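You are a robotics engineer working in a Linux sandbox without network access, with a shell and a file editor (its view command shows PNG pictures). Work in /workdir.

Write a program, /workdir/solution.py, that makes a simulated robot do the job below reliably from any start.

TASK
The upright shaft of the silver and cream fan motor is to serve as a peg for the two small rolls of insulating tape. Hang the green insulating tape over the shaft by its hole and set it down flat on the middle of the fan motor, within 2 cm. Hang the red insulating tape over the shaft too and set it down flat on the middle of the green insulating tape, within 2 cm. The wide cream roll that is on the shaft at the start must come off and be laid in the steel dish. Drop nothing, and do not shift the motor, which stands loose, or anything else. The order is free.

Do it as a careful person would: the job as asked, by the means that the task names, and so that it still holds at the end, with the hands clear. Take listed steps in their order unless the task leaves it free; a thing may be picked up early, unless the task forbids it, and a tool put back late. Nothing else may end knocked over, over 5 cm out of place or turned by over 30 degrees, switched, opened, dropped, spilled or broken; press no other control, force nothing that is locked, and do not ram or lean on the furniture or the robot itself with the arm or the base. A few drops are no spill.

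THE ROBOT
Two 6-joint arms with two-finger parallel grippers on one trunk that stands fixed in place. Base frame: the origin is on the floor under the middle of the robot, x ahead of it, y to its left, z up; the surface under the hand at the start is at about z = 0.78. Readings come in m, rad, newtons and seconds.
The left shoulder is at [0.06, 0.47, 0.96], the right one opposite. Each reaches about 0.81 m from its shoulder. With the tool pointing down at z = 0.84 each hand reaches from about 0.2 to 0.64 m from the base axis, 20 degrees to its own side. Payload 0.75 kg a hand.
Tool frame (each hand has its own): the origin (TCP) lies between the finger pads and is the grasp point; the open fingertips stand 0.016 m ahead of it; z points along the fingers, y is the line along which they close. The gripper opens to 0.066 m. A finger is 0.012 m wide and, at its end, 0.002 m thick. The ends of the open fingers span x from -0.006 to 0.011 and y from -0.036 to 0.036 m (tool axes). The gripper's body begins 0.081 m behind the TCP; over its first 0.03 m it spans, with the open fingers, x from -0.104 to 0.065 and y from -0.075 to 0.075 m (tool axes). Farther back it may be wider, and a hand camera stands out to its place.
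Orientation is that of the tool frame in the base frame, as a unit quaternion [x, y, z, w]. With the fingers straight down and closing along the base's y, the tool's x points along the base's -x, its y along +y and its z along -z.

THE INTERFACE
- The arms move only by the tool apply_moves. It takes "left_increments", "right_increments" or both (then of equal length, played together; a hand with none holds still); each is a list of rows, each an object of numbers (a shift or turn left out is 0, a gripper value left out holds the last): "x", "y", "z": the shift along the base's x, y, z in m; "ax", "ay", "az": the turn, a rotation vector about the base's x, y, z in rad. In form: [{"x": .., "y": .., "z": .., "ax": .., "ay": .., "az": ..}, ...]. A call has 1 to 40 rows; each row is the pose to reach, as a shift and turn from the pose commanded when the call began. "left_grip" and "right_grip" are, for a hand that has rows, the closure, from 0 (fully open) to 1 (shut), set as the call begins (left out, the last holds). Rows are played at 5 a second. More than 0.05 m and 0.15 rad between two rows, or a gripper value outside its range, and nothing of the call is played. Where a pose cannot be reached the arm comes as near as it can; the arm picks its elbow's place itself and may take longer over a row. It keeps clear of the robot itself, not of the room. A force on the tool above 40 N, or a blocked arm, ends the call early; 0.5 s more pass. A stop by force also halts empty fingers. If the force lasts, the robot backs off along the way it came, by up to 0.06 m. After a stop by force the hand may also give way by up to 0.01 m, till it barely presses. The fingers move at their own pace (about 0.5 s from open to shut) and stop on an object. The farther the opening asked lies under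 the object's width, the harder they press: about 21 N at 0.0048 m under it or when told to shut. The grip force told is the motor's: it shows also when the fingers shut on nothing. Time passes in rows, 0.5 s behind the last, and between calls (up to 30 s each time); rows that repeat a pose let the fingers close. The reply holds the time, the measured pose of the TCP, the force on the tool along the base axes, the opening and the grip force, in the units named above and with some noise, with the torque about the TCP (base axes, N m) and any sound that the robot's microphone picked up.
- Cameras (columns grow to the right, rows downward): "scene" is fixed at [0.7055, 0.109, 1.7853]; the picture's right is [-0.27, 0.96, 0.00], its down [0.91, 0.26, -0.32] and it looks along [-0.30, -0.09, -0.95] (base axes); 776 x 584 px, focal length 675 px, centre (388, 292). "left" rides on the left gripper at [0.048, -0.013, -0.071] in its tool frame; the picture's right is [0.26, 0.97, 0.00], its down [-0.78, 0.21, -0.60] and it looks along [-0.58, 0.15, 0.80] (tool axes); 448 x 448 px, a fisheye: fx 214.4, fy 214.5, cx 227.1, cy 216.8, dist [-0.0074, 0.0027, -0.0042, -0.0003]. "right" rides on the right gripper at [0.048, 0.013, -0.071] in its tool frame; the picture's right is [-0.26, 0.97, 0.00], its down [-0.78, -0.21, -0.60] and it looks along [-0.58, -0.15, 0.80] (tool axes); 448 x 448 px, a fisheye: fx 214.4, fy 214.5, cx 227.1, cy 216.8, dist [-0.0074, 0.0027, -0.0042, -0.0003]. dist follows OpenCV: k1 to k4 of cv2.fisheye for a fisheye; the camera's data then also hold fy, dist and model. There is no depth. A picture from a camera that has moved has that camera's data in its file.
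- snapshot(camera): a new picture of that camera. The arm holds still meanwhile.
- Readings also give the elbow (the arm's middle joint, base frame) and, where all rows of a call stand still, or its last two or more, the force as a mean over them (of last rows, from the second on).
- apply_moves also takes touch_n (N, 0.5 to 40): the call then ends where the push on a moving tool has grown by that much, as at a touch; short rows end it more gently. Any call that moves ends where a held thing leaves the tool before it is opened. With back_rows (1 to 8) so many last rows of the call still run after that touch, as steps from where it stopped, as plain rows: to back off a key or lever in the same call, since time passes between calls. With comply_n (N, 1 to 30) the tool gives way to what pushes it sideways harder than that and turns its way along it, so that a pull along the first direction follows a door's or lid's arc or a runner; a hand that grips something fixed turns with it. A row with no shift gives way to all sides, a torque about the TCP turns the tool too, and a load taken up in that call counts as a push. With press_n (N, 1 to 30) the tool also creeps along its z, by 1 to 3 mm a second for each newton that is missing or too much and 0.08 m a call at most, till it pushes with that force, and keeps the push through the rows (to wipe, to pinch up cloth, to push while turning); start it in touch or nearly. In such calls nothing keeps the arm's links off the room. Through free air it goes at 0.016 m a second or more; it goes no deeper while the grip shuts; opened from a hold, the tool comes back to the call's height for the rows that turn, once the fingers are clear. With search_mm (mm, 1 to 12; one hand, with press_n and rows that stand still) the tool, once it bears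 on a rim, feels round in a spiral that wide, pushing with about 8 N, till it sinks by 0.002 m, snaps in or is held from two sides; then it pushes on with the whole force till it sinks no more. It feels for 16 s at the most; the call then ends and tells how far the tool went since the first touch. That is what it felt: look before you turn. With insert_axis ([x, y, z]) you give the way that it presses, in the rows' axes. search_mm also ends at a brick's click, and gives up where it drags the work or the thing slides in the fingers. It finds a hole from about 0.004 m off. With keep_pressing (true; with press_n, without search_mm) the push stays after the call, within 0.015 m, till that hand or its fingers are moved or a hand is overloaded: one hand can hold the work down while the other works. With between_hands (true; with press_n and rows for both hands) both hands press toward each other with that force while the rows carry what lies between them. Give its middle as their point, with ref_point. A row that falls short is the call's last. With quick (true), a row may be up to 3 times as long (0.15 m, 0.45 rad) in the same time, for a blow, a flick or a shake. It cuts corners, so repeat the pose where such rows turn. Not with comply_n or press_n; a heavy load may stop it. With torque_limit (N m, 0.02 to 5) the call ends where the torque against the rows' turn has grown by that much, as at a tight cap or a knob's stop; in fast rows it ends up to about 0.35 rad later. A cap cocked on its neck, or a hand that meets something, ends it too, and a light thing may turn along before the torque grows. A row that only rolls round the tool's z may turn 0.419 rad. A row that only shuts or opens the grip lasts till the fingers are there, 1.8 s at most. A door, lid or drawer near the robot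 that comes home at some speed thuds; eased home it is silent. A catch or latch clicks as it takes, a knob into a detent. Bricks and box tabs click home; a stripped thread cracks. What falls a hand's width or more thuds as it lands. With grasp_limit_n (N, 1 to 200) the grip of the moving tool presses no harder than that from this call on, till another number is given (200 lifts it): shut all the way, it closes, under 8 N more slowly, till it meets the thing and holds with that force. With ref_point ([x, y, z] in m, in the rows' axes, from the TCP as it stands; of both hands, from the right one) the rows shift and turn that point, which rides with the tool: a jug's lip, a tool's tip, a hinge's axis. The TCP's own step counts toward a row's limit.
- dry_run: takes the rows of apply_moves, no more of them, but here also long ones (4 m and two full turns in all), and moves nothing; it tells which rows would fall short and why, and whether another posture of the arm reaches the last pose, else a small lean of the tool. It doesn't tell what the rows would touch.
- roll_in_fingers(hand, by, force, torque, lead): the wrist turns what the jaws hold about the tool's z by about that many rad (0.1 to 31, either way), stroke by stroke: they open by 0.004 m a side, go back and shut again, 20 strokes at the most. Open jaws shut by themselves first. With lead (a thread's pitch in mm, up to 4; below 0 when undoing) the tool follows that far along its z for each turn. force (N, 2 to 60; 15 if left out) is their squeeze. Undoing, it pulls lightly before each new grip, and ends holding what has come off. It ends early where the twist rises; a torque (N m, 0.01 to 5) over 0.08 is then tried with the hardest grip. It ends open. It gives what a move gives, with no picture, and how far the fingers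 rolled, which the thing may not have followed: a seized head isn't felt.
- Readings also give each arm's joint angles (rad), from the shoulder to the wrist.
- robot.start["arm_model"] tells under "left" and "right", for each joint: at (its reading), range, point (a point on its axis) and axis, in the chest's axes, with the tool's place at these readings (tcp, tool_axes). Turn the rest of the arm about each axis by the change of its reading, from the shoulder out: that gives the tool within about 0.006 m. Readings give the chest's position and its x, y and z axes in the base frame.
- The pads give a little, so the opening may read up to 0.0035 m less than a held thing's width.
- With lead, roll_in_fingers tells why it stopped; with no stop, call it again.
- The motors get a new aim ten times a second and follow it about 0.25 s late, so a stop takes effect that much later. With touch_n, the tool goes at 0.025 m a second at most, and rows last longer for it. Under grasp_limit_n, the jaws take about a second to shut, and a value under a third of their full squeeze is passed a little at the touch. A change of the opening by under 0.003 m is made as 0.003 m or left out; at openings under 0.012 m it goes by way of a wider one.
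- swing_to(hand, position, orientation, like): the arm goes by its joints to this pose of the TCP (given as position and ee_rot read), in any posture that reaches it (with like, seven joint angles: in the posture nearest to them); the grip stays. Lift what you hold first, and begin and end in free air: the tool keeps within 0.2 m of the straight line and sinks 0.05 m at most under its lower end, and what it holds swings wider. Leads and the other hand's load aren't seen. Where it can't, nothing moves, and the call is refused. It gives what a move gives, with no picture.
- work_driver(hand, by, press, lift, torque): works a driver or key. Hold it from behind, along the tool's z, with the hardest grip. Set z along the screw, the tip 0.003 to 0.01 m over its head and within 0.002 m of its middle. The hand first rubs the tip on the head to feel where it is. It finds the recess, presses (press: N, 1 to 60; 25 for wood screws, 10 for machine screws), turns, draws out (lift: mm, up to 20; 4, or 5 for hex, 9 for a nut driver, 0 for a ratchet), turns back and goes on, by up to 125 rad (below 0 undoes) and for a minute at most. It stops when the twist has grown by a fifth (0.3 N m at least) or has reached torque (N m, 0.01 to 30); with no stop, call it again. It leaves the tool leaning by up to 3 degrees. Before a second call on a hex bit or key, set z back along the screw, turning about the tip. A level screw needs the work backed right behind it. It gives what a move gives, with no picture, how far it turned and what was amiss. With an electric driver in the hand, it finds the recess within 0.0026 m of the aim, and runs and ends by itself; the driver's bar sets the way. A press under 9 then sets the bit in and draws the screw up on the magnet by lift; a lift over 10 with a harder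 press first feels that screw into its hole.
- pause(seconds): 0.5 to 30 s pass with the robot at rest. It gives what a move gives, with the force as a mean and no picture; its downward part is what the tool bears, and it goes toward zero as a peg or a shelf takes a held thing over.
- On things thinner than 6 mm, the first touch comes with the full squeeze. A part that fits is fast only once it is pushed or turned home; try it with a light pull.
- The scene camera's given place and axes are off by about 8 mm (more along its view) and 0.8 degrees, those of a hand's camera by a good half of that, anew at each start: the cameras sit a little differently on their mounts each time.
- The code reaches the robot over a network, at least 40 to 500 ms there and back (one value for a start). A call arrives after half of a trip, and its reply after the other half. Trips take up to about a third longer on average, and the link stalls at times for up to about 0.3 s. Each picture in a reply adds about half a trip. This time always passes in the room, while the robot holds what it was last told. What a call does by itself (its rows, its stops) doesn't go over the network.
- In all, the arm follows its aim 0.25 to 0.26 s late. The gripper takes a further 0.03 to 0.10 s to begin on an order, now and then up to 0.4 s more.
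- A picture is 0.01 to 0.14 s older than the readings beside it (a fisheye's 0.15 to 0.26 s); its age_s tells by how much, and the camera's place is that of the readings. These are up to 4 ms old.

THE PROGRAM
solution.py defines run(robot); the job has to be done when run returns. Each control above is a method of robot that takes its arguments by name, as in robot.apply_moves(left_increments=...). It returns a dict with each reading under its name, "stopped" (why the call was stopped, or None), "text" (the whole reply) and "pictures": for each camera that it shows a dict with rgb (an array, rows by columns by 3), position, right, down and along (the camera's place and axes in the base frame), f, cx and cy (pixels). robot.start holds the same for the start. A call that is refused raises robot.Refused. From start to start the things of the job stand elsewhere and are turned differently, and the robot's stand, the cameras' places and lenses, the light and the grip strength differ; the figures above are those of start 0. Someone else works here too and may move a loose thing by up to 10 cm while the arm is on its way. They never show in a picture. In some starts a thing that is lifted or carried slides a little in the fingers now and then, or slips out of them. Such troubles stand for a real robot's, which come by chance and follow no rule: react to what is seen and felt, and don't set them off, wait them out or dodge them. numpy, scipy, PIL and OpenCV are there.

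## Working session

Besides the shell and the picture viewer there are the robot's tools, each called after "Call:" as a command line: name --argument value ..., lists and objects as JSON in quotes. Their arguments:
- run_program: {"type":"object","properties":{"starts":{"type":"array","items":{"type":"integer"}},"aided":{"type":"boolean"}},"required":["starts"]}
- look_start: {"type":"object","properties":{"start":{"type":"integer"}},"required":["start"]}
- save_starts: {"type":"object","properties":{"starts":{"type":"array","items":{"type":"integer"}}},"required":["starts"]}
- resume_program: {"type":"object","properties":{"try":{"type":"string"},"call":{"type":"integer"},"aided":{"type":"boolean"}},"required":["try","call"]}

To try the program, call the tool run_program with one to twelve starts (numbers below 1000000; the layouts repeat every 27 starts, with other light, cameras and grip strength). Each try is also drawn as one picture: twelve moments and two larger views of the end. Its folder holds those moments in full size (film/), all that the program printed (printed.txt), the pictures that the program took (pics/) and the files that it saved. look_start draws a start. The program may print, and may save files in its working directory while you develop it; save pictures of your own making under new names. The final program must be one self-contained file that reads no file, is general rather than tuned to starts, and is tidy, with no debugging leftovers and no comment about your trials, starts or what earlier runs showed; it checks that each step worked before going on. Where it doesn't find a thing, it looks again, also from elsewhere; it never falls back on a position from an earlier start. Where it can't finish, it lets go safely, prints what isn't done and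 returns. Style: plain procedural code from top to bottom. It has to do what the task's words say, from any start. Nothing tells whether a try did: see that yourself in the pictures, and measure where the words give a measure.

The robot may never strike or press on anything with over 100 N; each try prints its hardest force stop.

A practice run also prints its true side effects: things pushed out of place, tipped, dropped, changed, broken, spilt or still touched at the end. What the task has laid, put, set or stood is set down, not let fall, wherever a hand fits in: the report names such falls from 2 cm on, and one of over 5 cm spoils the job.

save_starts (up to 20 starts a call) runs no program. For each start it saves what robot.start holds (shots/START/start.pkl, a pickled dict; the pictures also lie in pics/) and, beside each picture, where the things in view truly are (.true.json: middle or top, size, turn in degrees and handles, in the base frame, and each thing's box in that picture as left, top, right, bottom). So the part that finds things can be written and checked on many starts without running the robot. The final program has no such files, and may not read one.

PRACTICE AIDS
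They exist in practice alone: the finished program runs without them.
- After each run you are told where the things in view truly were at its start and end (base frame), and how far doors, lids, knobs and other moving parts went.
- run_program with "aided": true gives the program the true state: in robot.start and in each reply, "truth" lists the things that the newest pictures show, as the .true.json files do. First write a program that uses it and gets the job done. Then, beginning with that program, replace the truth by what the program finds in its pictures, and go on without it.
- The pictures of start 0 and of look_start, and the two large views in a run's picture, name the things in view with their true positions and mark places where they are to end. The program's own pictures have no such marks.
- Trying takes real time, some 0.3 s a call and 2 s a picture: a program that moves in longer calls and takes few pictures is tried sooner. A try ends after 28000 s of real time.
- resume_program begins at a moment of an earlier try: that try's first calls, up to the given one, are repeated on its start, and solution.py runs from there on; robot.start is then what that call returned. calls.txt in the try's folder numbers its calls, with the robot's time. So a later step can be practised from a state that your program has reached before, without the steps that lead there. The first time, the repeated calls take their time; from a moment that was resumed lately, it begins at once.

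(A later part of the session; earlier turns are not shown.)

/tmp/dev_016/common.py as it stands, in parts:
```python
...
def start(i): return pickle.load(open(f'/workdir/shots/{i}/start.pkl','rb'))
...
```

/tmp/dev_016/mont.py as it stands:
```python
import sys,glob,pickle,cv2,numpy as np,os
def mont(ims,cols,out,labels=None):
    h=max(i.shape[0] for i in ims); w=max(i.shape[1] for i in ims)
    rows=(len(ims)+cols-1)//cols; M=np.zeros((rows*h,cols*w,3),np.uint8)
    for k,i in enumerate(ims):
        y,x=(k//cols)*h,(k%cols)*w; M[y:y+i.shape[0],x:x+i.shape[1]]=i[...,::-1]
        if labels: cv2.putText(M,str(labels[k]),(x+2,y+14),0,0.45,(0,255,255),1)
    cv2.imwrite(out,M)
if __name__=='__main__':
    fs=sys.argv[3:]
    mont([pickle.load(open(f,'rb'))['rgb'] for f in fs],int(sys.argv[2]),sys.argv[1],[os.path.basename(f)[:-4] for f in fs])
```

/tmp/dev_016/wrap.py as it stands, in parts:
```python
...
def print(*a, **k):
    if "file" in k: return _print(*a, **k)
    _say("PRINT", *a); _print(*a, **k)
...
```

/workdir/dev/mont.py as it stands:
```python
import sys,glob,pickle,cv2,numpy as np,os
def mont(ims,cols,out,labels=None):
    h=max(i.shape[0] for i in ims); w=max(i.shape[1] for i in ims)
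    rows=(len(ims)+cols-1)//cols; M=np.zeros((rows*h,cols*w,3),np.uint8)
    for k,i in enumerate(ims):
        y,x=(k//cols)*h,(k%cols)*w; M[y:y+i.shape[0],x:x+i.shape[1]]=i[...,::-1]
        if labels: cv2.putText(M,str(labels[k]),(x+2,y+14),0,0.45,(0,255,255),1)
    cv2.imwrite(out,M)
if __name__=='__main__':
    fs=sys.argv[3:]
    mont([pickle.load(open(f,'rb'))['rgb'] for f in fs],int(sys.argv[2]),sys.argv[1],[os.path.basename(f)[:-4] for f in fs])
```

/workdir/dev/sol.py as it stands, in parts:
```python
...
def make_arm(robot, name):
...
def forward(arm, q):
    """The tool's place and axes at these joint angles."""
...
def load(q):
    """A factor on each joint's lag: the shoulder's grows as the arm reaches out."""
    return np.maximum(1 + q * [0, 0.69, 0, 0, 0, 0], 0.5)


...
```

View /workdir/runs/017_start5/film.png

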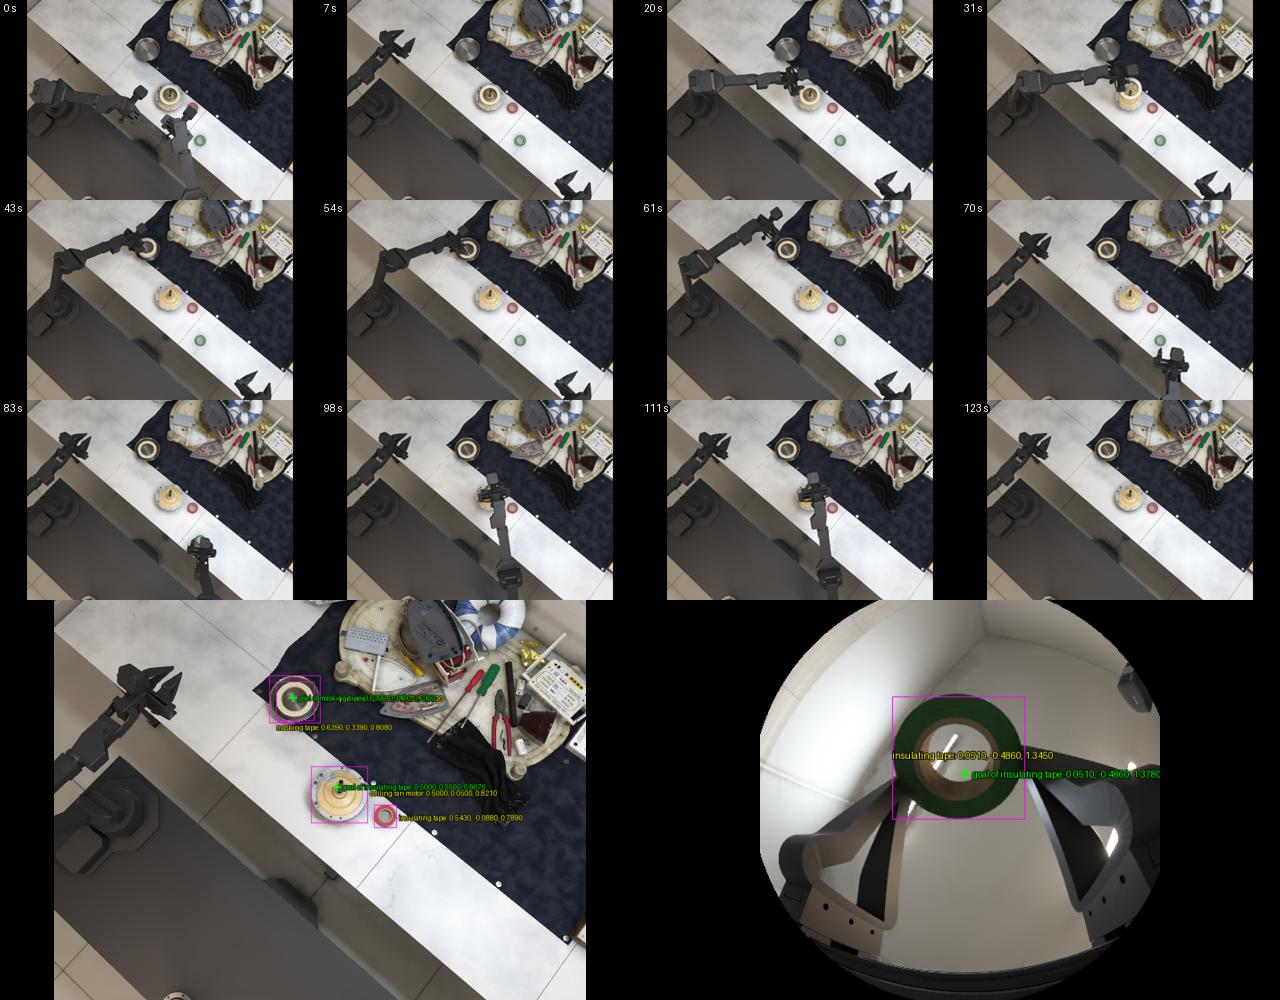

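```bash
cd /workdir; python - <<'E'
import pickle,numpy as np,sys
sys.path.insert(0,'dev')
import sol as S
np.set_printoptions(precision=2,suppress=True,linewidth=200)
J=pickle.load(open('/workdir/runs/017_start5/rec.pkl','rb'))[1]
for name,q0,path,cmd,q in J[-17:]:
    print(name[0],'q',q,'wanted',path[-1],'cmd',cmd)
import glob
st=pickle.load(open(sorted(glob.glob('shots/*/start.pkl'))[0],'rb'))
class R: start=st
a=S.make_arm(R,'right'); print(a['limits'])
for q2 in (-0.2,0,0.1,0.2,0.3,0.43,0.6,0.7,0.8,0.9,1.06,1.3):
    p,ax=S.forward(a,np.array([0.8,0.6,q2,0,0.8,0])); print(q2, np.linalg.norm(p+ax@a['wrist']-a['shoulder'])/S.ARM_LENGTH)
E
grep -n "" runs/017_start23/log.txt | sed -n '/ 11[4-9] /,/ 15[0-9] .*GRIP/p' | cut -d: -f2- | cut -c1-200 | head -70
```

```text
r q [ 0.87  0.57  1.06 -0.01  0.84 -0.02] wanted [ 0.87  0.57  1.06 -0.01  0.85 -0.02] cmd [ 0.87  0.57  1.04 -0.    0.85 -0.03]
r q [ 0.88  0.91  0.43 -0.01  1.19 -0.03] wanted [ 0.88  0.91  0.44 -0.02  1.18 -0.03] cmd [ 0.88  0.86  0.44 -0.02  1.17 -0.03]
r q [ 0.88  0.91  0.47 -0.02  1.16 -0.03] wanted [ 0.88  0.91  0.44 -0.02  1.18 -0.03] cmd [ 0.88  0.86  0.46 -0.02  1.16 -0.03]
r q [ 0.88  1.01  0.31 -0.01  1.34 -0.03] wanted [ 0.88  1.12  0.13 -0.02  1.44 -0.03] cmd [ 0.88  1.11  0.12 -0.01  1.45 -0.03]
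r q [ 0.88  0.91  0.46 -0.02  1.18 -0.03] wanted [ 0.88  0.91  0.44 -0.02  1.18 -0.03] cmd [ 0.88  0.86  0.44 -0.02  1.18 -0.03]
r q [ 0.88  1.04  0.26 -0.02  1.35 -0.03] wanted [ 0.88  1.12  0.13 -0.02  1.44 -0.03] cmd [ 0.88  1.13  0.11 -0.02  1.45 -0.04]
r q [ 0.88  0.97  0.29 -0.02  1.26 -0.04] wanted [ 0.88  0.94  0.37 -0.02  1.22 -0.03] cmd [ 0.88  0.89  0.35 -0.02  1.21 -0.04]
r q [ 0.88  0.91  0.43 -0.02  1.18 -0.04] wanted [ 0.88  0.94  0.37 -0.02  1.22 -0.03] cmd [ 0.88  0.85  0.43 -0.02  1.18 -0.04]
r q [ 0.88  0.97  0.32 -0.02  1.26 -0.03] wanted [ 0.88  1.05  0.13 -0.02  1.35 -0.03] cmd [ 0.88  1.06  0.11 -0.02  1.36 -0.03]
r q [ 0.88  0.83  0.34 -0.02  1.25 -0.03] wanted [ 0.88  0.97  0.29 -0.02  1.27 -0.03] cmd [ 0.88  0.91  0.1  -0.02  1.37 -0.04]
r q [ 0.88  0.91  0.35 -0.02  1.24 -0.04] wanted [ 0.88  0.97  0.29 -0.02  1.27 -0.03] cmd [ 0.88  1.05  0.05 -0.02  1.39 -0.04]
r q [ 0.88  0.93  0.41 -0.02  1.21 -0.03] wanted [ 0.88  0.97  0.29 -0.02  1.27 -0.03] cmd [ 0.88  1.11 -0.01 -0.02  1.42 -0.03]
r q [ 0.88  0.9   0.5  -0.02  1.17 -0.03] wanted [ 0.88  0.97  0.29 -0.02  1.27 -0.03] cmd [ 0.89  1.15 -0.13 -0.02  1.48 -0.03]
r q [ 0.88  0.76  0.73 -0.03  1.05 -0.02] wanted [ 0.88  0.97  0.29 -0.02  1.27 -0.03] cmd [ 0.88  1.23 -0.33 -0.02  1.58 -0.03]
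r q [ 0.88  0.58  1.17 -0.02  0.82 -0.02] wanted [ 0.88  0.97  0.29 -0.02  1.27 -0.03] cmd [ 0.88  1.48 -0.77 -0.02  1.8  -0.05]
r q [ 0.88  0.27  2.03 -0.01  0.38 -0.05] wanted [ 0.88  0.97  0.29 -0.02  1.27 -0.03] cmd [ 0.88  2.05 -1.64 -0.01  2.24 -0.06]
r q [ 0.88 -1.72  2.18 -0.01  0.56 -0.02] wanted [ 0.88  0.03  1.72 -0.02  0.94 -0.04] cmd [ 0.88  0.08 -1.95 -0.02  2.8  -0.04]
[[-2.95  2.95]
 [-1.72  1.12]
 [ 0.13  3.01]
 [-2.95  2.95]
 [-1.73  2.1 ]
 [-2.95  2.95]]
-0.2 0.9802816534438445
0 0.9950089167681156
0.1 0.9986500584512875
0.2 0.9997953295944007
0.3 0.9984418668096942
0.43 0.9929530926236386
0.6 0.9794540842759257
0.7 0.9682017780954915
0.8 0.954529729088779
0.9 0.9384721214979237
1.06 0.9079204005741328
1.3 0.8512763827233023
 114  160.0   #69 find red tape m0.87 at [ 535.7 -215.9  780.8] tilt [-0.3 -0. ] sd [0.4 0.2 0.1 0.2 0.2] d [ 1.1 -0.6  0.8] tool [-14.3  -0.9  41.8]
 114  160.0      offsets [ 0.7 -0.1 -0.2 -3.3  0.3 -1.6] -> [ 534.7 -216.2  780. ] [-0.1 -0. ]
 115  162.0 move r [ 534.7 -216.2  794.5] miss [-0.2  0.6 -0.6] [ 0.2 -0.1] n 1 q [0.48, 0.57, 1.86, 0.08, 0.02, 0.01]
 116  162.0   #70 find red tape m0.80 at [ 533.1 -214.9  780.9] tilt [0.3 0.3] sd [0.2 0.1 0.1 0.2 0.2] d [-1.6  1.4  0.9] tool [12.9  1.3 16.1]
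 116  162.0      offsets [ 0.6  0.2 -0.6 -3.2  0.2 -1.6] -> [ 535.2 -214.6  780.2] [0.1 0.2]
 117  163.8 gap 0 -> 0.0609
 118  163.8   truth [('insulat', (0.53, -0.207, 0.79), 0)]
 118  163.8   #71 find red tape m0.77 at [ 535.8 -215.4  780.3] tilt [0.2 0. ] sd [0.2 0.2 0.1 0.2 0.2] d [ 0.6 -0.8  0.5] tool [13.1 -0.  15.9]
 119  165.5 move r [ 535.8 -215.4  820.3] miss [ 0.8 -1.8  1.6] [-0.4 -0.2] n 1 q [0.48, 0.47, 1.86, 0.04, 0.1, 0.05]
 120  165.5   truth [('insulat', (0.531, -0.207, 0.831), 1)]
 120  165.5   #72 find red tape m0.80 at [ 536.8 -217.1  821.4] tilt [-0.3 -0. ] sd [0.2 0.1 0.1 0.2 0.2] d [ 0.  -0.1  0.1] tool [13.1 -0.1 15.9]
 121  169.1 move r [ 535.8 -215.4  985. ] miss [-1.1  2.4 -0.3] [ 0.4 -0.3] n 1 q [0.48, 0.21, 1.64, 0.09, 0.59, -0.0]
 122  169.1   truth [('insulat', (0.531, -0.204, 0.993), 0)]
 122  169.1   #73 find red tape m0.85 at [ 534.5 -212.7  984.3] tilt [ 0.6 -0.5] sd [0.2 0.1 0.1 0.2 0.2] d [-0.2  0.1 -0. ] tool [13.2  0.  15.8]
 123  172.1 move r [483.2 -30.3 985. ] miss [-0.9  0.1 -2. ] [0.2 0.1] n 1 q [0.79, 0.45, 1.29, 0.06, 0.71, 0.03]
 124  172.1   truth [('insulat', (0.477, -0.021, 0.99), 1)]
 124  172.1   #74 find red tape m0.82 at [482.4 -30.6 982.4] tilt [0.2 0.2] sd [0.2 0.2 0.1 0.2 0.2] d [ 0.2 -0.  -0.1] tool [13.2 -0.1 16. ]
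 124  172.1   #75 find fan motor m0.52 at [523.8   9.7 816.4] tilt [ 1.8 -0.9] sd [0.5 0.4 1.2 0.6 0.8] d [ 12.9  11.2 -35.6] tool [ 76.   -2.5 180.1]
 124  172.1      offsets [ 0.8 -3.  -1.4 -4.4  3.1 -2.5] -> [524.5   2.5 851.5] [-0.2 -0.5]
 126  175.7 move r [524.5   2.5 977.5] miss [-0.5  0.7  0.8] [ 0.2 -0.1] n 2 q [0.78, 0.72, 0.95, 0.08, 0.79, 0.05]
 127  175.7   truth [('insulat', (0.508, 0.005, 0.877), 6), ('ceiling', (0.504, 0.003, 0.826), 6), ('insulat', (0.522, 0.017, 0.948), 5)]
 127  175.7   #76 find red tape m0.77 at [523.3   2.7 977.7] tilt [3.4 2.7] sd [0.2 0.1 0.1 0.7 0.6] d [-0.6 -0.5  0. ] tool [13.8  0.  15.4]
 127  175.7   #77 find fan motor none d  tool 
 127  175.7 PRINT Trying again, because the fan motor is no longer where it was.
 128  177.0 move r [523.3   2.7 985. ] miss [-2.5 -1.9 -5.5] [1.  0.6] n 1 q [0.78, 0.67, 1.07, 0.09, 0.67, 0.03]
 129  177.0   truth [('insulat', (0.506, 0.003, 0.876), 4), ('ceiling', (0.503, 0.002, 0.825), 4), ('insulat', (0.518, 0.014, 0.95), 3)]
 129  177.0   #78 find red tape m0.81 at [520.9   0.4 978.9] tilt [1.1 0.8] sd [0.2 0.1 0.1 0.3 0.2] d [-0. -0.  0.] tool [13.8 -0.  15.4]
 131  179.6 move r [483.2 -30.3 985. ] miss [1.3 0.9 1.3] [-0.7 -0.4] n 2 q [0.79, 0.46, 1.4, 0.07, 0.5, 0.04]
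 132  179.6   truth [('insulat', (0.495, -0.005, 0.876), 4), ('ceiling', (0.498, -0.002, 0.825), 4), ('insulat', (0.482, -0.016, 0.96), 4)]
 132  179.6   #79 find red tape m0.87 at [485.2 -28.6 985.9] tilt [-3.4 -3.3] sd [0.2 0.1 0.1 0.7 0.7] d [0.6 0.6 0.1] tool [13.2 -0.  15.9]
 132  179.6   #80 find fan motor none d  tool 
 132  179.6   #81 find fan motor m0.53 at [506.7 -13.  873.5] tilt [1.3 3.2] sd [0.7 0.4 1.5 0.8 1. ] d [ -4.2 -11.6  21.5] tool [ 75.5  -4.6 113.1]
 132  179.6      offsets [ 0.9  0.2 -1.4 -3.7 -2.1 -2.1] -> [516.4   3.7 852.5] [0.6 1.2]
 136  186.2 move r [516.4   3.7 978.5] miss [-1.2 -0.8 -0.8] [0.3 0.2] n 4 q [0.79, 0.63, 1.01, 0.07, 0.85, 0.04]
 137  186.2   truth [('insulat', (0.505, 0.004, 0.974), 3)]
 137  186.2   #82 find red tape m0.77 at [515.1   2.7 977.3] tilt [0.2 0. ] sd [0.2 0.2 0.1 0.2 0.2] d [-0.1 -0.1  0. ] tool [13.3 -0.  15.8]
 137  186.2   #83 find fan motor m0.56 at [511.7  -0.3 853.3] tilt [-0.7 -0. ] sd [1.  0.7 1.7 0.4 0.6] d [-4.7 -3.9  0.8] tool [ 97.6  -0.2 106.8]
 137  186.2      offsets [ 1.1  0.2 -1.2 -3.4 -1.8 -2.1] -> [507.3   0.6 852. ] [-0.1  0. ]
 138  187.6 move r [507.3   0.6 978. ] miss [ 0.9 -1.1  1.1] [ 0.1 -0.2] n 1 q [0.79, 0.6, 1.07, 0.06, 0.81, 0.05]
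 139  187.6   truth [('insulat', (0.501, -0.001, 0.977), 2)]
 139  187.6   #84 find red tape m0.81 at [508.4  -0.5 978.6] tilt [ 0.  -0.3] sd [0.2 0.2 0.1 0.2 0.2] d [ 0. -0.  0.] tool [13.3 -0.1 15.8]
 139  187.6   #85 find fan motor m0.57 at [507.5   0.3 852.2] tilt [-0.3  0.5] sd [1.  0.7 1.4 0.5 0.6] d [ 0.2 -0.3  0.2] tool [ 96.3   0.5 111.2]
 139  187.6      offsets [ 1.1  0.2 -1.2 -3.2 -1.9 -2. ] -> [507.1   1.6 852.1] [-0.1  0.2]
 140  189.7 move r [507.1   1.6 938.1] miss [-0.3  0.5 -1. ] [0.2 0.1] n 1 q [0.79, 0.63, 1.15, 0.05, 0.7, 0.04]
 141  189.7   truth [('insulat', (0.499, 0.001, 0.935), 3)]
 141  189.7   #86 find red tape m0.72 at [506.6   1.9 936.5] tilt [0.3 0.1] sd [0.2 0.2 0.1 0.2 0.2] d [ 0.1  0.  -0. ] tool [13.2 -0.1 15.9]
 141  189.7   #87 find fan motor none d  tool 
 141  189.7 PRINT Trying again, because the fan motor is no longer where it was.
 142  191.6 move r [506.6   1.9 985. ] miss [-0.8 -1.2 -2.8] [0.3 0.3] n 1 q [0.79, 0.6, 1.05, 0.05, 0.83, 0.04]
 143  191.6   truth [('insulat', (0.499, 0.0, 0.98), 3)]
 143  191.6   #88 find red tape m0.78 at [505.8   0.6 981.9] tilt [0.2 0.2] sd [0.2 0.2 0.1 0.2 0.2] d [-0.1  0.   0. ] tool [13.3 -0.  15.8]
 144  193.0 move r [483.2 -30.3 985. ] miss [-1.3 -0.4 -3.2] [-0.1  0.4] n 1 q [0.79, 0.44, 1.32, 0.06, 0.73, 0.03]
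 145  193.0   truth [('insulat', (0.474, -0.032, 0.98), 3)]
 145  193.0   #89 find red tape m0.81 at [481.8 -31.  981.2] tilt [0.  0.4] sd [0.2 0.2 0.1 0.2 0.2] d [ 0.   0.  -0.1] tool [13.3 -0.  15.9]
 145  193.0   #90 find fan motor m0.54 at [532.7  27.6 823.6] tilt [1.6 2.3] sd [0.5 0.4 1.2 0.7 0.8] d [ 21.8  29.  -28.4] tool [ 56.9   3.9 186. ]
 145  193.0      offsets [ 1.1 -1.3 -2.3 -2.9 -2.1 -1.8] -> [539.6  36.7 852.3] [-0. -0.]
 146  194.9 move r [512.1   7.7 985.3] miss [ 1.  -3.   1.4] [ 0.  -0.2] n 1 q [0.79, 0.65, 1.01, 0.06, 0.86, 0.03]
 147  194.9   truth [('insulat', (0.504, 0.001, 0.959), 5)]
 147  194.9   #91 find red tape m0.76 at [513.    4.8 986.2] tilt [-0.2 -0.4] sd [0.2 0.1 0.1 0.2 0.2] d [-0.1  0.   0.1] tool [13.3  0.  15.8]
 147  194.9   #92 find fan motor m0.53 at [531.   27.8 884.4] tilt [4.3 2.3] sd [0.4 0.4 0.9 0.7 0.6] d [-8.6 -8.9 32.2] tool [ 58.2   2.5 111.7]
 147  194.9      offsets [  0.9   3.6  -2.9  -3.8 -10.   -2.3] -> [558.6  45.9 852.6] [0.9 0.6]
 147  194.9 move r [558.6  45.9 978.6] miss [-23.9 -26.1 -26.2] [-3.6 -2.1] n 0 q [0.79, 0.65, 1.02, 0.05, 0.86, 0.03]
 147  194.9 PRINT Starting the step afresh, because the right hand cannot reach [0.6 0.  1. ].
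 148  197.0 move r [ 534.8   20.1 1020. ] miss [-1.   1.2  0.7] [-0.  -0.3] n 1 q [0.79, 0.64, 0.85, 0.05, 1.03, 0.04]
 149  200.3 move r [ 535.2 -214.6  985.4] miss [2.4 1.9 1.9] [ 0.1 -0.5] n 1 q [0.48, 0.16, 1.67, 0.07, 0.78, 0.04]
 150  205.3 move r [ 535.2 -214.6  780.5] miss [-0.  -0.8  2.5] [-0.1  0.2] n 1 q [0.48, 0.5, 1.9, 0.08, 0.2, 0.02]
 151  206.9 gap 0.066 -> 0.0659
 152  208.8 move r [ 500.9 -233.5  834.5] miss [-0.4 -1.6  2.6] [-0.3  0.1] n 1 q [0.47, 0.31, 2.07, 0.07, 0.22, 0.03]
 153  211.8 move r [ 500.5 -235.1 1000. ] miss [ 1.4  2.1 -0.5] [0.4 0.1] n 1 q [0.48, 0.03, 1.84, 0.06, 0.74, 0.05]
 155  213.4   truth [('insulat', (0.498, -0.225, 0.789), 0)]
```

```bash
cd /workdir; awk '$1>=143 && $1<=180' runs/017_start34/log.txt | cut -c1-200 | head -60
```

```text
 149  200.6 move r [499.8 -94.8 794.5] miss [ 0.7 -1.3  0.1] [-0.1 -0. ] n 7 q [0.7, 0.68, 1.79, 0.03, -0.25, -0.01]
 150  200.6   truth [('insulat', (0.498, -0.082, 0.789), 0)]
 150  200.6   #83 find red tape m0.83 at [499.4 -94.9 781.2] tilt [0.1 0.1] sd [0.3 0.2 0.1 0.2 0.1] d [-0.4 -0.1  1.2] tool [15.3  1.8 15.4]
 150  200.6      offsets [ 0.1 -0.9  1.2 -0.9  0.2  0.1] -> [499.7 -94.3 780.1] [0.1 0.1]
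 151  202.5 gap 0 -> 0.0594
 152  202.5   truth [('insulat', (0.499, -0.083, 0.79), 0)]
 152  202.5   #84 find red tape m0.87 at [500.7 -95.3 780.2] tilt [0.3 0. ] sd [0.3 0.2 0.1 0.2 0.2] d [ 1.  -1.  -0.3] tool [15.5  0.1 15.3]
 153  204.2 move r [500.7 -95.3 820.2] miss [-0.   0.5 -1. ] [ 0.1 -0.3] n 1 q [0.7, 0.59, 1.8, 0.04, -0.16, -0.02]
 154  204.2   truth [('insulat', (0.499, -0.083, 0.83), 0)]
 154  204.2   #85 find red tape m0.96 at [500.6 -94.7 819.4] tilt [ 0.2 -0.2] sd [0.2 0.1 0.1 0.2 0.2] d [-0.2 -0.1 -0.1] tool [15.7  0.1 15.2]
 155  207.8 move r [500.7 -95.3 985. ] miss [-0.4 -2.3 -5.8] [0.4 0.6] n 1 q [0.7, 0.29, 1.65, -0.02, 0.29, 0.04]
 156  207.8   truth [('insulat', (0.501, -0.087, 0.991), 1)]
 156  207.8   #86 find red tape m0.90 at [500.6 -97.2 979.3] tilt [0.5 0.8] sd [0.3 0.2 0.1 0.2 0.2] d [ 0.3  0.1 -0.1] tool [15.6  0.  15.5]
 157  210.8 move r [428.3  80.6 985. ] miss [1.1 0.1 2.1] [ 0.3 -0.2] n 1 q [0.98, 0.56, 1.19, 0.03, 0.46, -0.01]
 158  210.8   truth [('insulat', (0.427, 0.091, 0.998), 1)]
 158  210.8   #87 find red tape m0.94 at [429.1  81.3 987.5] tilt [ 0.3 -0.3] sd [0.2 0.2 0.1 0.2 0.2] d [-0.1  0.2  0. ] tool [15.5  0.2 15.6]
 158  210.8   #88 find fan motor m0.74 at [453.1  93.1 850.1] tilt [3.2 2.1] sd [1.4 1.3 1.2 0.9 0.9] d [  2.6 -20.7  -1.9] tool [110.7 -14.1 117.2]
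 158  210.8      offsets [ 0.   0.3  0.5 -1.8 -3.2 -0.6] -> [468.1 105.1 852.6] [0.5 0.5]
 159  212.9 move r [468.1 105.1 978.6] miss [-0.2  0.1  0.3] [ 0.4 -0.2] n 1 q [0.95, 0.73, 0.9, 0.04, 0.64, 0.01]
 160  212.9   truth [('insulat', (0.457, 0.106, 0.989), 1)]
 160  212.9   #89 find red tape m0.54 at [462.8 103.  979.9] tilt [ 1.1 -2.1] sd [0.5 0.2 0.2 0.4 0.5] d [-5.5 -2.7  0.8] tool [18.2  3.1 10.8]
 160  212.9   #90 find fan motor m0.72 at [466.3 102.6 851.7] tilt [-0.4 -0.1] sd [0.8 0.8 1.3 0.5 0.4] d [-1.8 -2.5 -0.9] tool [118.9  -0.8  90. ]
 160  212.9      offsets [ 0.1  0.2  0.6 -1.6 -3.  -0.5] -> [464.6 102.3 851.9] [-0.1 -0. ]
 162  215.9 move r [464.6 102.3 937.9] miss [-2.1 -0.4  0.4] [0.1 0.3] n 2 q [0.95, 0.76, 0.96, 0.03, 0.56, -0.03]
 163  215.9   truth [('insulat', (0.458, 0.107, 0.952), 34)]
 163  215.9   #91 find red tape none d  tool 
 163  215.9   #92 find red tape none d  tool 
 163  215.9 PRINT Trying again, because the red tape is not seen in the fingers.
 164  218.5 move r [462.6 102.5 985. ] miss [ 1.  -3.  -5.4] [0.5 0.4] n 1 q [0.95, 0.74, 0.87, 0.02, 0.69, -0.02]
 165  218.5   truth [('insulat', (0.459, 0.104, 0.993), 34)]
 165  218.5   #93 find red tape none d  tool 
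 165  218.5   #94 find red tape none d  tool 
 165  218.5 PRINT Trying again, because the red tape is not seen in the fingers.
 166  220.3 move r [463.4 100.  985. ] miss [ 0.3 -0.7 -2.1] [0.2 0.1] n 1 q [0.95, 0.73, 0.87, 0.02, 0.68, -0.02]
 167  220.3   truth [('insulat', (0.46, 0.104, 0.996), 34)]
 167  220.3   #95 find red tape none d  tool 
 167  220.3   #96 find red tape none d  tool 
 167  220.3 PRINT Starting the step afresh, because the red tape is not seen in the fingers.
 168  222.3 move r [ 469.5  102.9 1020. ] miss [  1.    0.5 -11.6] [0.3 0.7] n 1 q [0.95, 0.75, 0.79, 0.03, 0.76, -0.04]
 169  225.2 move r [499.7 -94.3 986. ] miss [-2.2  1.5  1.2] [ 0.4 -0.1] n 1 q [0.71, 0.28, 1.62, 0.02, 0.38, 0.02]
 172  232.3 move r [499.7 -94.3 781.1] miss [ 0.9 -0.3 -2.5] [-0.  -0.1] n 3 q [0.7, 0.68, 1.77, -0.01, -0.18, 0.04]
 173  233.9 gap 0.066 -> 0.066
 174  235.9 move r [ 474.4 -118.6  831. ] miss [-1.5 -2.6 -1.9] [1.1 0.3] n 1 q [0.7, 0.49, 1.96, 0.03, -0.15, 0.01]
 175  239.0 move r [ 472.9 -121.2 1000. ] miss [ 2.6  0.5 -1.3] [0.3 0.5] n 1 q [0.7, 0.16, 1.78, 0.01, 0.36, 0.02]
 177  240.6   truth [('insulat', (0.497, -0.089, 0.789), 0)]
 177  240.6   #97 find red tape m0.83 at [502.4 -68.9 746.5] tilt [ 0.5 -0.4] sd [0.7 0.3 5.4 0.9 1. ] d [ 52.4 -68.9 -83.5] tool 
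 177  240.6   #98 find green tape m0.81 at [451.6 121.2 836.3] tilt [-0.2 -0.8] sd [0.5 1.1 5.  1.  1. ] d [  1.6 121.2   6.3] tool 
 177  240.6   #99 find cream roll m0.91 at [628.6 427.8 792.9] tilt [-0.2 -0.5] sd [1.2 2.4 4.3 0.7 0.7] d [178.6 427.8 -37.1] tool 
 177  240.6   #100 find fan motor m0.81 at [453.2 120.7 820.3] tilt [-0.2  0. ] sd [0.3 0.7 3.7 0.8 0.4] d [  3.2 120.7 -31.7] tool 
 177  240.6   #101 find steel dish m0.92 at [626.4 421.5 787.6] tilt [-0.4 -0.4] sd [1.3 2.5 4.1 0.7 0.7] d [176.4 421.5   5.6] tool 
 177  240.6 GRIP right {'lean': 52, 'swing': 0, 'side': 1} cpu 0.2
 178  250.5 move r [ 498.3  -69.8 1020. ] miss [ 1.1 -1.  -8.7] [0.4 0.9] n 1 q [0.74, 0.15, 1.76, 0.01, 0.38, 0.03]
 179  251.9 gap 0.066 -> 0.066
 180  254.0 move r [498.3 -69.8 894.5] miss [-3.8  1.6  0.2] [0.4 0.2] n 1 q [0.75, 0.34, 1.94, 0.02, 0.01, 0.02]
```

```bash
cd /workdir; cat /tmp/v.py; python /tmp/v.py /tmp/o.png 3 017_start23:75,83,90 016_start23:67 017_start34:87,89
```

```text
import sys; sys.path.insert(0,'/workdir/dev')
import show, sol, numpy as np
from mont import mont
out=sys.argv[1]; cols=int(sys.argv[2]); ims=[]; labs=[]
for a in sys.argv[3:]:
    run,ids=a.split(':'); R=show.load(run)
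    for i in map(int,ids.split(',')):
        r=R[i]; f=r['fit']
        if not f:
            sh={'green tape':sol.GREEN,'red tape':sol.RED,'cream roll':sol.ROLL,'steel dish':sol.DISH,'fan motor':sol.MOTOR}[r['name']]
            f=dict(shape=sh,at=r['args'][0],axes=r['args'][1])
        ims.append(show.draw(show.view(run,r),[f],r['others'],size=150 if 'tool' in r['view'] else 75)); labs.append('%s %d %s %.2f'%(run[9:],i,r['name'],f.get('match',0)))
mont(ims,cols,out,labs)
```

View /tmp/o.png

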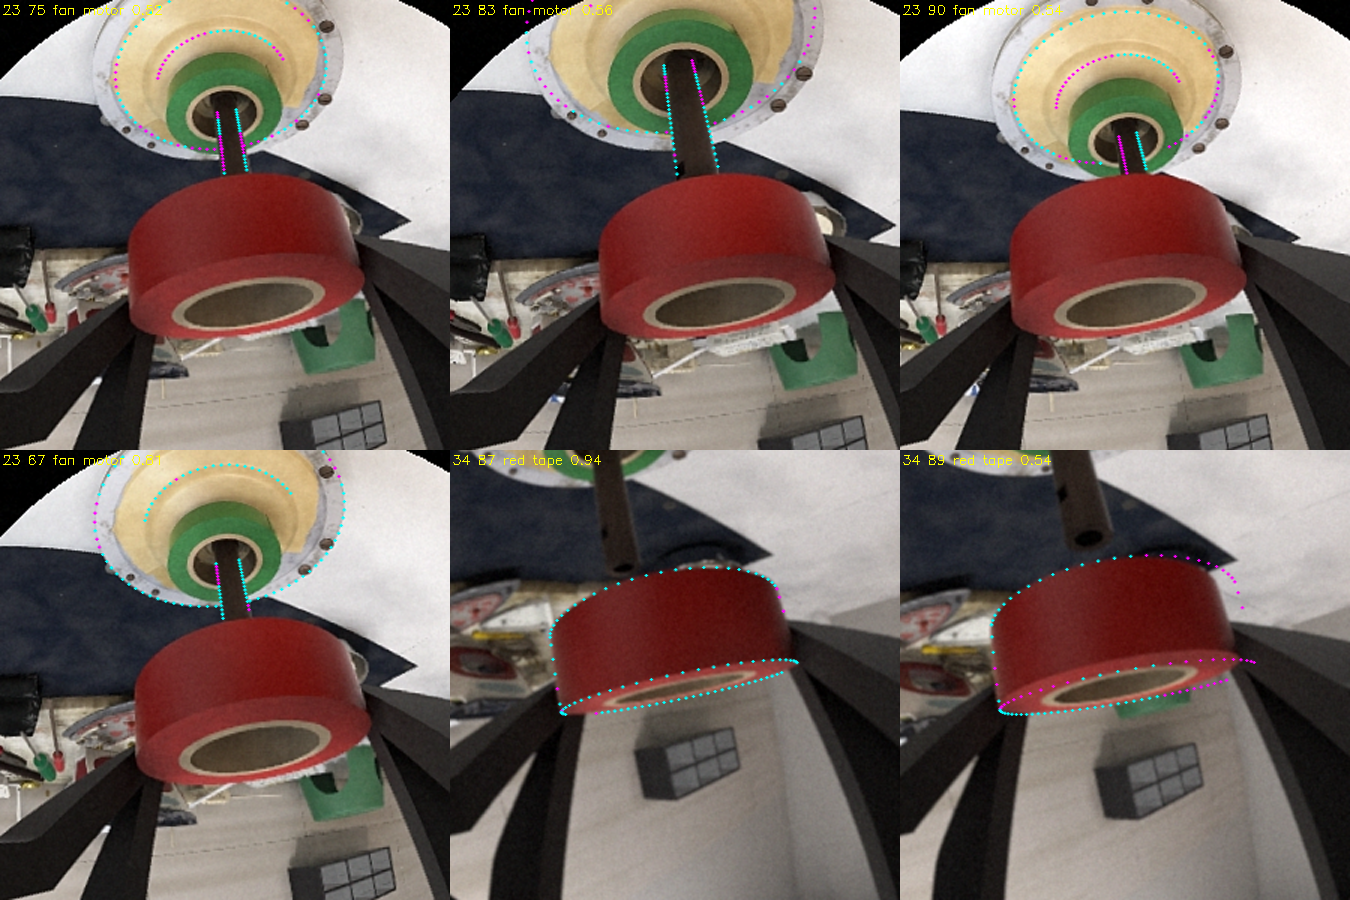

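```bash
cd /workdir; cat dev/replay.py dev/show.py; cat > /tmp/st.py <<'E'
import glob,pickle,numpy as np,sys
np.set_printoptions(precision=2,suppress=True,linewidth=200)
cat={}
for d in sorted(sum([glob.glob(f'/workdir/runs/{p}_start*') for p in sys.argv[1:]],[])):
    for r in pickle.load(open(d+'/rec.pkl','rb'))[0]:
        f=r['fit']
        if 'tool' not in r['view']: k=('scene',r['name'])
        else: k=(r['args'][2][1:],r['name'])
        if f: cat.setdefault(k,[]).append((f['match'],*(f['at']-r['args'][0])*1000,np.degrees(np.arccos(min(1,f['axes'][:,2]@r['args'][1][:,2])))))
        else: cat.setdefault(k,[]).append((np.nan,)*5)
for k in sorted(cat,key=str):
    a=np.array(cat[k]); n=np.isnan(a[:,0]).sum(); a=a[~np.isnan(a[:,0])]
    if len(a): print(k,len(a),'none',n,'match',np.percentile(a[:,0],[0,2,10,50]),'dxy',np.percentile(np.hypot(a[:,1],a[:,2]),[50,90,100]).round(0),'dz',np.percentile(a[:,3],[0,2,10,90,98,100]).round(0),'tilt',np.percentile(a[:,4],[50,98,100]).round(0))
E
python /tmp/st.py 015 016 017
```

```text
"""replay.py names runs... : re-run recorded finds"""
import sys,glob,time,pickle; sys.path.insert(0,'/workdir/dev')
import show, sol, numpy as np
from multiprocessing import Pool
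SH={'green tape':sol.GREEN,'red tape':sol.RED,'cream roll':sol.ROLL,'steel dish':sol.DISH,'fan motor':sol.MOTOR}
def job(run):
    out=[]
    for r in show.load(run):
        if r['name'][0] not in sys.argv[1]: continue
        at,axes,a,k=r['args']; hand='tool' in r['view']
        if hand and a and a[0]==0.04 and a[2]==0.03: continue
        sh=r['fit']['shape'] if r['fit'] and r['name']=='fan motor' else SH[r['name']]
        if not hand and r['fit']: at=r['fit']['at']*[1,1,0]+[0.013,0.02,at[2]]; a=(0.09,)+a[1:]
        t=time.process_time(); f=sol.find(show.view(run,r),sh,at,axes,r['others'],*a,**k)
        kind=('H' if hand and len(a)==3 and a[2]>=0.2 else 'h' if hand else 's')+r['name'][0]
        out.append((kind,run,r['n'],r['fit'] and r['fit']['match'],f and f['match'],(f['at']-r['fit']['at']) if f and r['fit'] else None,time.process_time()-t))
    return out
if __name__=='__main__':
    runs=[d.split('/')[-1] for p in sys.argv[2:] for d in sorted(glob.glob(f'/workdir/runs/{p}*'))]
    O=sum(Pool(2).map(job,runs,1),[]); np.set_printoptions(precision=2,suppress=True,linewidth=200)
    for k in sorted({o[0] for o in O}):
        S=[o for o in O if o[0]==k]; both=[o for o in S if o[3] and o[4]]
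        D=np.array([o[5] for o in both])*1000
        print(k,len(S),'old',np.percentile([o[3] for o in both],[0,5,50]),'new',np.percentile([o[4] for o in both],[0,5,50]),'d mean',D.mean(0),'max',np.abs(D).max(0),'cpu %.2f'%np.mean([o[6] for o in S]))
        print('    lost',[(o[1],o[2],round(o[3],2)) for o in S if o[3] and not o[4]],'gained',[(o[1],o[2],round(float(o[4]),2)) for o in S if o[4] and not o[3]],'lowest',[(o[1],o[2],round(float(o[4]),2)) for o in sorted(both,key=lambda o:o[4])[:4]])
"""show.py run out cols ids... : overlays of recorded fits"""
import glob,sys,pickle,cv2,numpy as np
sys.path.insert(0,'/workdir/dev')
import sol
from mont import mont
def load(run): return pickle.load(open(f'/workdir/runs/{run}/rec.pkl','rb'))[0]
def rgb(run,pic): return cv2.imread(sorted(f for f in glob.glob(f'/workdir/runs/{run}/pics/*.png') if '/000_' not in f)[pic])[...,::-1].copy()
def view(run,r):
    v=dict(r['view']); v['rgb']=rgb(run,r['pic']); v['image']=cv2.GaussianBlur(v['rgb'].astype(np.float32),(0,0),0.7); v['blurred']=cv2.GaussianBlur(v['image'],(0,0),2); return v
def draw(v,fits,others=(),size=150,out=450,at=None):
    f0=[f for f in fits if f]
    c=sol.project(v,(f0[0]['at']+f0[0]['axes'][:,2]*(0.02 if 'motor' in f0[0]['shape']['name'] else 0.015)) if at is None else at); s=out/(2*size)
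    o=np.clip(c-size,0,np.array(v['rgb'].shape[1::-1])-2*size).astype(int)
    im=cv2.resize(v['rgb'][o[1]:o[1]+2*size,o[0]:o[0]+2*size],(out,out),interpolation=cv2.INTER_CUBIC)
    for f in f0:
        P,uv,n,K=sol.edges_in_view(v,f['shape'],f['at'],f['axes'],others)
        if not len(P): continue
        sh,st=sol.nearest_edges(v,uv,n,K,2)
        for u,g in zip(uv,(st>8)&(np.abs(sh)<1)): cv2.circle(im,tuple(np.round(((u-o+0.5)*s-0.5)*16).astype(int).tolist()),16,(0,255,255) if g else (255,0,255),-1,cv2.LINE_AA,4)
    return im
if __name__=='__main__':
    run=sys.argv[1]; R=load(run); ids=list(map(int,sys.argv[4:]))
    mont([draw(view(run,R[i]),[R[i]['fit']],R[i]['others'],at=None if R[i]['fit'] else R[i]['args'][0]) for i in ids],int(sys.argv[3]),sys.argv[2],['%d %s %.2f'%(i,R[i]['name'],R[i]['fit']['match'] if R[i]['fit'] else 0) for i in ids])
('scene', 'cream roll') 174 none 0 match [0.61 0.62 0.8  0.88] dxy [338. 439. 464.] dz [-45. -43. -38.  30.  45.  55.] tilt [0. 1. 1.]
('scene', 'fan motor') 170 none 4 match [0.53 0.62 0.69 0.83] dxy [ 73. 112. 121.] dz [-75. -42. -30.   3.  18.  21.] tilt [1. 3. 6.]
('scene', 'green tape') 141 none 33 match [0.65 0.73 0.76 0.86] dxy [168. 267. 326.] dz [-73. -71. -63.  30.  43.  56.] tilt [0. 1. 1.]
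('scene', 'red tape') 157 none 17 match [0.77 0.78 0.81 0.86] dxy [107. 174. 230.] dz [-84. -84. -74.  40.  52.  74.] tilt [0. 1. 1.]
('scene', 'steel dish') 174 none 0 match [0.59 0.61 0.67 0.78] dxy [369. 440. 458.] dz [-18. -15.  -0.  29.  36.  39.] tilt [1. 2. 2.]
((0.006, 0.018000000000000002), 'cream roll') 41 none 0 match [0.81 0.82 0.86 0.88] dxy [1. 2. 7.] dz [-3. -1. -0.  1.  1.  1.] tilt [0. 1. 1.]
((0.006, 0.018000000000000002), 'fan motor') 101 none 0 match [0.52 0.54 0.69 0.8 ] dxy [1. 2. 3.] dz [-2. -1. -0.  1.  1.  2.] tilt [0. 1. 1.]
((0.006, 0.018000000000000002), 'green tape') 65 none 16 match [0.5  0.5  0.51 0.81] dxy [1. 2. 5.] dz [-2. -2. -0.  1.  4.  5.] tilt [0. 1. 1.]
((0.006, 0.018000000000000002), 'red tape') 34 none 0 match [0.7  0.72 0.75 0.86] dxy [1. 2. 4.] dz [-0.  0.  0.  1.  2.  3.] tilt [0. 1. 1.]
((0.006, 0.018000000000000002), 'steel dish') 80 none 1 match [0.52 0.57 0.6  0.77] dxy [ 1.  3. 14.] dz [-4. -4. -1.  1.  3.  6.] tilt [0. 1. 2.]
((0.006, 0.02), 'cream roll') 97 none 0 match [0.76 0.8  0.84 0.89] dxy [ 1.  4. 14.] dz [-6. -3. -0.  1.  1.  3.] tilt [0. 1. 2.]
((0.006, 0.02), 'fan motor') 223 none 2 match [0.56 0.66 0.71 0.8 ] dxy [1. 2. 6.] dz [-2. -1. -0.  1.  1.  2.] tilt [0. 1. 2.]
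((0.006, 0.02), 'green tape') 80 none 7 match [0.7  0.73 0.77 0.85] dxy [ 1.  3. 13.] dz [-1. -1. -0.  1.  2.  3.] tilt [0. 1. 1.]
((0.006, 0.02), 'red tape') 89 none 0 match [0.69 0.7  0.77 0.88] dxy [1. 3. 7.] dz [-2. -1. -0.  1.  2.  2.] tilt [0. 1. 2.]
((0.006, 0.02), 'steel dish') 111 none 0 match [0.7  0.71 0.78 0.93] dxy [ 1.  4. 10.] dz [-4. -2. -1.  2.  2.  2.] tilt [0. 1. 2.]
((0.008, 0.03), 'fan motor') 75 none 14 match [0.52 0.54 0.61 0.77] dxy [18. 26. 43.] dz [-2. -1. -0.  3.  4.  5.] tilt [1. 7. 8.]
((0.008, 0.03), 'green tape') 28 none 25 match [0.52 0.53 0.6  0.83] dxy [18. 24. 40.] dz [-6. -5. -3.  3.  3.  3.] tilt [1. 2. 2.]
((0.008, 0.03), 'red tape') 85 none 1 match [0.57 0.61 0.69 0.81] dxy [17. 31. 49.] dz [-7. -5. -4.  0.  1.  2.] tilt [1. 2. 3.]
((0.008, 0.03), 'steel dish') 4 none 2 match [0.79 0.79 0.8  0.86] dxy [20. 23. 23.] dz [3. 3. 3. 4. 5. 5.] tilt [1. 1. 1.]
((0.01, 0.1), 'cream roll') 36 none 0 match [0.83 0.83 0.84 0.88] dxy [2. 4. 4.] dz [-1. -1. -1.  0.  1.  1.] tilt [1. 1. 2.]
((0.01, 0.1), 'green tape') 33 none 0 match [0.84 0.84 0.88 0.92] dxy [2. 3. 4.] dz [-1. -1. -1. -0.  0.  0.] tilt [0. 1. 1.]
((0.01, 0.1), 'red tape') 34 none 0 match [0.82 0.84 0.86 0.93] dxy [2. 3. 9.] dz [-2. -1. -1.  0.  1.  1.] tilt [0. 5. 5.]
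((0.01, 0.2), 'cream roll') 137 none 0 match [0.51 0.69 0.74 0.82] dxy [0. 2. 9.] dz [-3. -1. -0.  0.  1.  1.] tilt [0. 4. 4.]
((0.01, 0.2), 'green tape') 99 none 2 match [0.6  0.64 0.67 0.75] dxy [0. 1. 3.] dz [-18.  -0.  -0.   0.   1.   2.] tilt [ 0.  1. 12.]
((0.01, 0.2), 'red tape') 93 none 0 match [0.64 0.66 0.7  0.79] dxy [0. 1. 3.] dz [-10.  -2.  -0.   0.   0.   1.] tilt [ 0.  3. 13.]
((0.012, 0.2), 'cream roll') 229 none 1 match [0.53 0.7  0.74 0.8 ] dxy [0. 4. 8.] dz [-9. -1. -0.  0.  1.  2.] tilt [0. 4. 4.]
((0.012, 0.2), 'green tape') 230 none 3 match [0.58 0.62 0.66 0.76] dxy [0. 1. 3.] dz [-13.  -2.  -0.   0.   1.   3.] tilt [0. 3. 7.]
((0.012, 0.2), 'red tape') 246 none 3 match [0.54 0.62 0.68 0.81] dxy [0. 1. 6.] dz [-14.  -1.  -0.   0.   1.   2.] tilt [0. 4. 9.]
((0.014, 0.042), 'green tape') 1 none 0 match [0.9 0.9 0.9 0.9] dxy [1. 1. 1.] dz [1. 1. 1. 1. 1. 1.] tilt [0. 0. 0.]
((0.014, 0.042), 'red tape') 10 none 0 match [0.88 0.88 0.88 0.89] dxy [16. 24. 26.] dz [-4. -4. -4. -2. -2. -2.] tilt [1. 1. 1.]
((0.02, 0.06), 'fan motor') 20 none 0 match [0.74 0.74 0.76 0.86] dxy [14. 25. 27.] dz [-6. -4. -1.  3.  5.  5.] tilt [1. 2. 2.]
((0.02, 0.06), 'steel dish') 12 none 0 match [0.77 0.78 0.8  0.91] dxy [14. 33. 49.] dz [-6. -6. -4.  3. 12. 14.] tilt [2. 6. 6.]
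((0.025, 0.4), 'cream roll') 1 none 0 match [0.74 0.74 0.74 0.74] dxy [3. 3. 3.] dz [2. 2. 2. 2. 2. 2.] tilt [4. 4. 4.]
((0.04, 0.12), 'cream roll') 42 none 0 match [0.81 0.81 0.82 0.84] dxy [15. 23. 33.] dz [-21. -16. -10.   4.   7.   7.] tilt [2. 9. 9.]
((0.04, 0.12), 'fan motor') 54 none 2 match [0.52 0.53 0.69 0.84] dxy [14. 25. 39.] dz [-43. -35.  -2.   8.  32.  39.] tilt [1. 7. 9.]
((0.04, 0.12), 'green tape') 65 none 0 match [0.83 0.84 0.86 0.9 ] dxy [17. 24. 35.] dz [-12. -10.  -5.   3.   6.   9.] tilt [1. 5. 7.]
((0.04, 0.12), 'red tape') 30 none 3 match [0.52 0.7  0.84 0.87] dxy [ 20.  41. 202.] dz [-30. -26.  -3.  -0.   9.  21.] tilt [1. 8. 9.]
((0.04, 0.12), 'steel dish') 27 none 0 match [0.73 0.75 0.81 0.92] dxy [18. 41. 67.] dz [-2. -1.  1. 15. 24. 29.] tilt [ 2. 10. 10.]
```

```bash
cd /workdir; cat > /tmp/st2.py <<'E'
import glob,pickle,numpy as np,sys
np.set_printoptions(precision=1,suppress=True,linewidth=200)
mins=[]
for d in sorted(sum([glob.glob(f'/workdir/runs/{p}_start*') for p in sys.argv[1:]],[])):
    R,J=pickle.load(open(d+'/rec.pkl','rb'))
    mins.append((round(min(j[2][:,2].min() for j in J),2),d[14:]))
    for r in R:
        f=r['fit']
        if 'tool' in r['view'] and r['args'][2][1:]==(0.04,0.12):
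            if not f: print(d[14:],r['n'],r['name'],'none'); continue
            dd=(f['at']-r['args'][0])*1000; t=np.degrees(np.arccos(f['axes'][2,2]))
            if abs(dd[2])>11 or f['match']<0.72 or t>5: print(d[14:],r['n'],r['name'],'m%.2f'%f['match'],dd,'tilt %.1f'%t,'sd',f['spread'][:5]*[1e3,1e3,1e3,57,57])
print(sorted(mins)[:14])
E
python /tmp/st2.py 015 016 017; python /tmp/v.py /tmp/o.png 3 017_start5:37,38,39,41 017_start34:88,90
```

```text
015_start10 66 red tape none
015_start10 67 red tape none
015_start10 68 red tape m0.89 [ 19.4 200.7 -22. ] tilt 7.0 sd [ 3.7  6.7 10.1  2.6  2.9]
015_start13 5 cream roll m0.82 [ -3.7  10.9 -11.6] tilt 3.1 sd [0.4 0.4 0.6 0.4 0.6]
015_start15 5 cream roll m0.85 [-14.4   1.4 -15.5] tilt 4.7 sd [0.3 0.4 0.5 0.4 0.7]
015_start15 33 green tape m0.89 [ -6.  -34.2 -12.4] tilt 6.6 sd [0.3 0.4 0.5 0.7 0.8]
015_start26 59 red tape none
015_start26 60 red tape m0.52 [  69.6 -178.1  -30.4] tilt 3.7 sd [ 7.9  7.1 10.7  2.4  2.8]
015_start8 19 cream roll m0.84 [-11.4  10.1   0. ] tilt 7.2 sd [0.3 0.4 0.5 0.8 0.7]
015_start8 47 steel dish m0.86 [21.  26.9 11.8] tilt 3.6 sd [1.6 0.5 1.9 1.  0.8]
016_start8 20 cream roll m0.85 [-13.8  10.5  -0.8] tilt 9.0 sd [0.3 0.4 0.5 1.1 0.5]
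016_start8 35 steel dish m0.91 [47.8 34.5 29.2] tilt 7.9 sd [1.2 0.3 1.  1.  0.7]
017_start23 75 fan motor m0.52 [ 12.9  11.2 -35.6] tilt 2.0 sd [0.5 0.4 1.2 0.6 0.8]
017_start23 80 fan motor none
017_start23 81 fan motor m0.53 [ -4.2 -11.6  21.5] tilt 3.4 sd [0.7 0.4 1.5 0.8 1. ]
017_start23 90 fan motor m0.54 [ 21.8  29.  -28.4] tilt 2.8 sd [0.5 0.4 1.2 0.7 0.8]
017_start23 92 fan motor m0.53 [-8.6 -8.9 32.2] tilt 4.9 sd [0.4 0.4 0.9 0.7 0.6]
017_start23 98 red tape m0.90 [42.5 19.6 21. ] tilt 9.0 sd [0.8 0.4 0.5 1.1 0.7]
017_start27 5 cream roll m0.87 [  5.3  22.3 -21. ] tilt 5.6 sd [0.4 0.4 0.5 0.7 0.5]
017_start28 19 cream roll m0.85 [-22.9 -12.6  -0.4] tilt 7.1 sd [0.3 0.5 0.5 0.8 0.7]
017_start28 31 steel dish m0.73 [10.9 23.6  7.7] tilt 6.8 sd [1.4 0.5 1.5 1.  0.9]
017_start28 87 fan motor m0.53 [-10.1 -13.9 -43.4] tilt 4.9 sd [1.1 1.  1.8 1.  1. ]
017_start28 89 fan motor m0.80 [ 1.2 -0.  39.2] tilt 3.1 sd [0.3 0.3 0.5 0.5 0.4]
017_start29 67 fan motor m0.71 [-16.6  -9.2   1.2] tilt 0.6 sd [0.4 0.4 0.8 0.5 0.4]
017_start32 32 cream roll m0.85 [-30.   13.5  -2.6] tilt 8.0 sd [0.3 0.4 0.5 0.7 0.9]
017_start32 44 steel dish m0.77 [-19.7  45.2  19.7] tilt 10.0 sd [0.9 0.3 1.1 0.7 1.3]
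017_start32 117 fan motor m0.68 [-32.3  21.7 -26.8] tilt 8.7 sd [0.9 1.1 1.6 0.9 1. ]
017_start32 119 fan motor none
017_start32 121 fan motor m0.84 [-4.1 -3.8  8. ] tilt 6.8 sd [0.4 0.6 0.8 0.6 0.8]
017_start34 19 cream roll m0.89 [  8.  -15.3  -0.5] tilt 9.2 sd [0.4 0.4 0.5 0.9 0.8]
017_start34 32 steel dish m0.83 [45.3 49.9 19.1] tilt 9.9 sd [1.8 1.2 1.9 1.  1.2]
[(np.float64(0.13), '017_start5'), (np.float64(0.57), '015_start6'), (np.float64(0.61), '016_start18'), (np.float64(0.65), '015_start8'), (np.float64(0.65), '016_start16'), (np.float64(0.67), '016_start5'), (np.float64(0.72), '015_start26'), (np.float64(0.74), '015_start20'), (np.float64(0.74), '016_start25'), (np.float64(0.79), '016_start7'), (np.float64(0.79), '017_start34'), (np.float64(0.81), '016_start21'), (np.float64(0.83), '016_start8'), (np.float64(0.84), '017_start23')]
```

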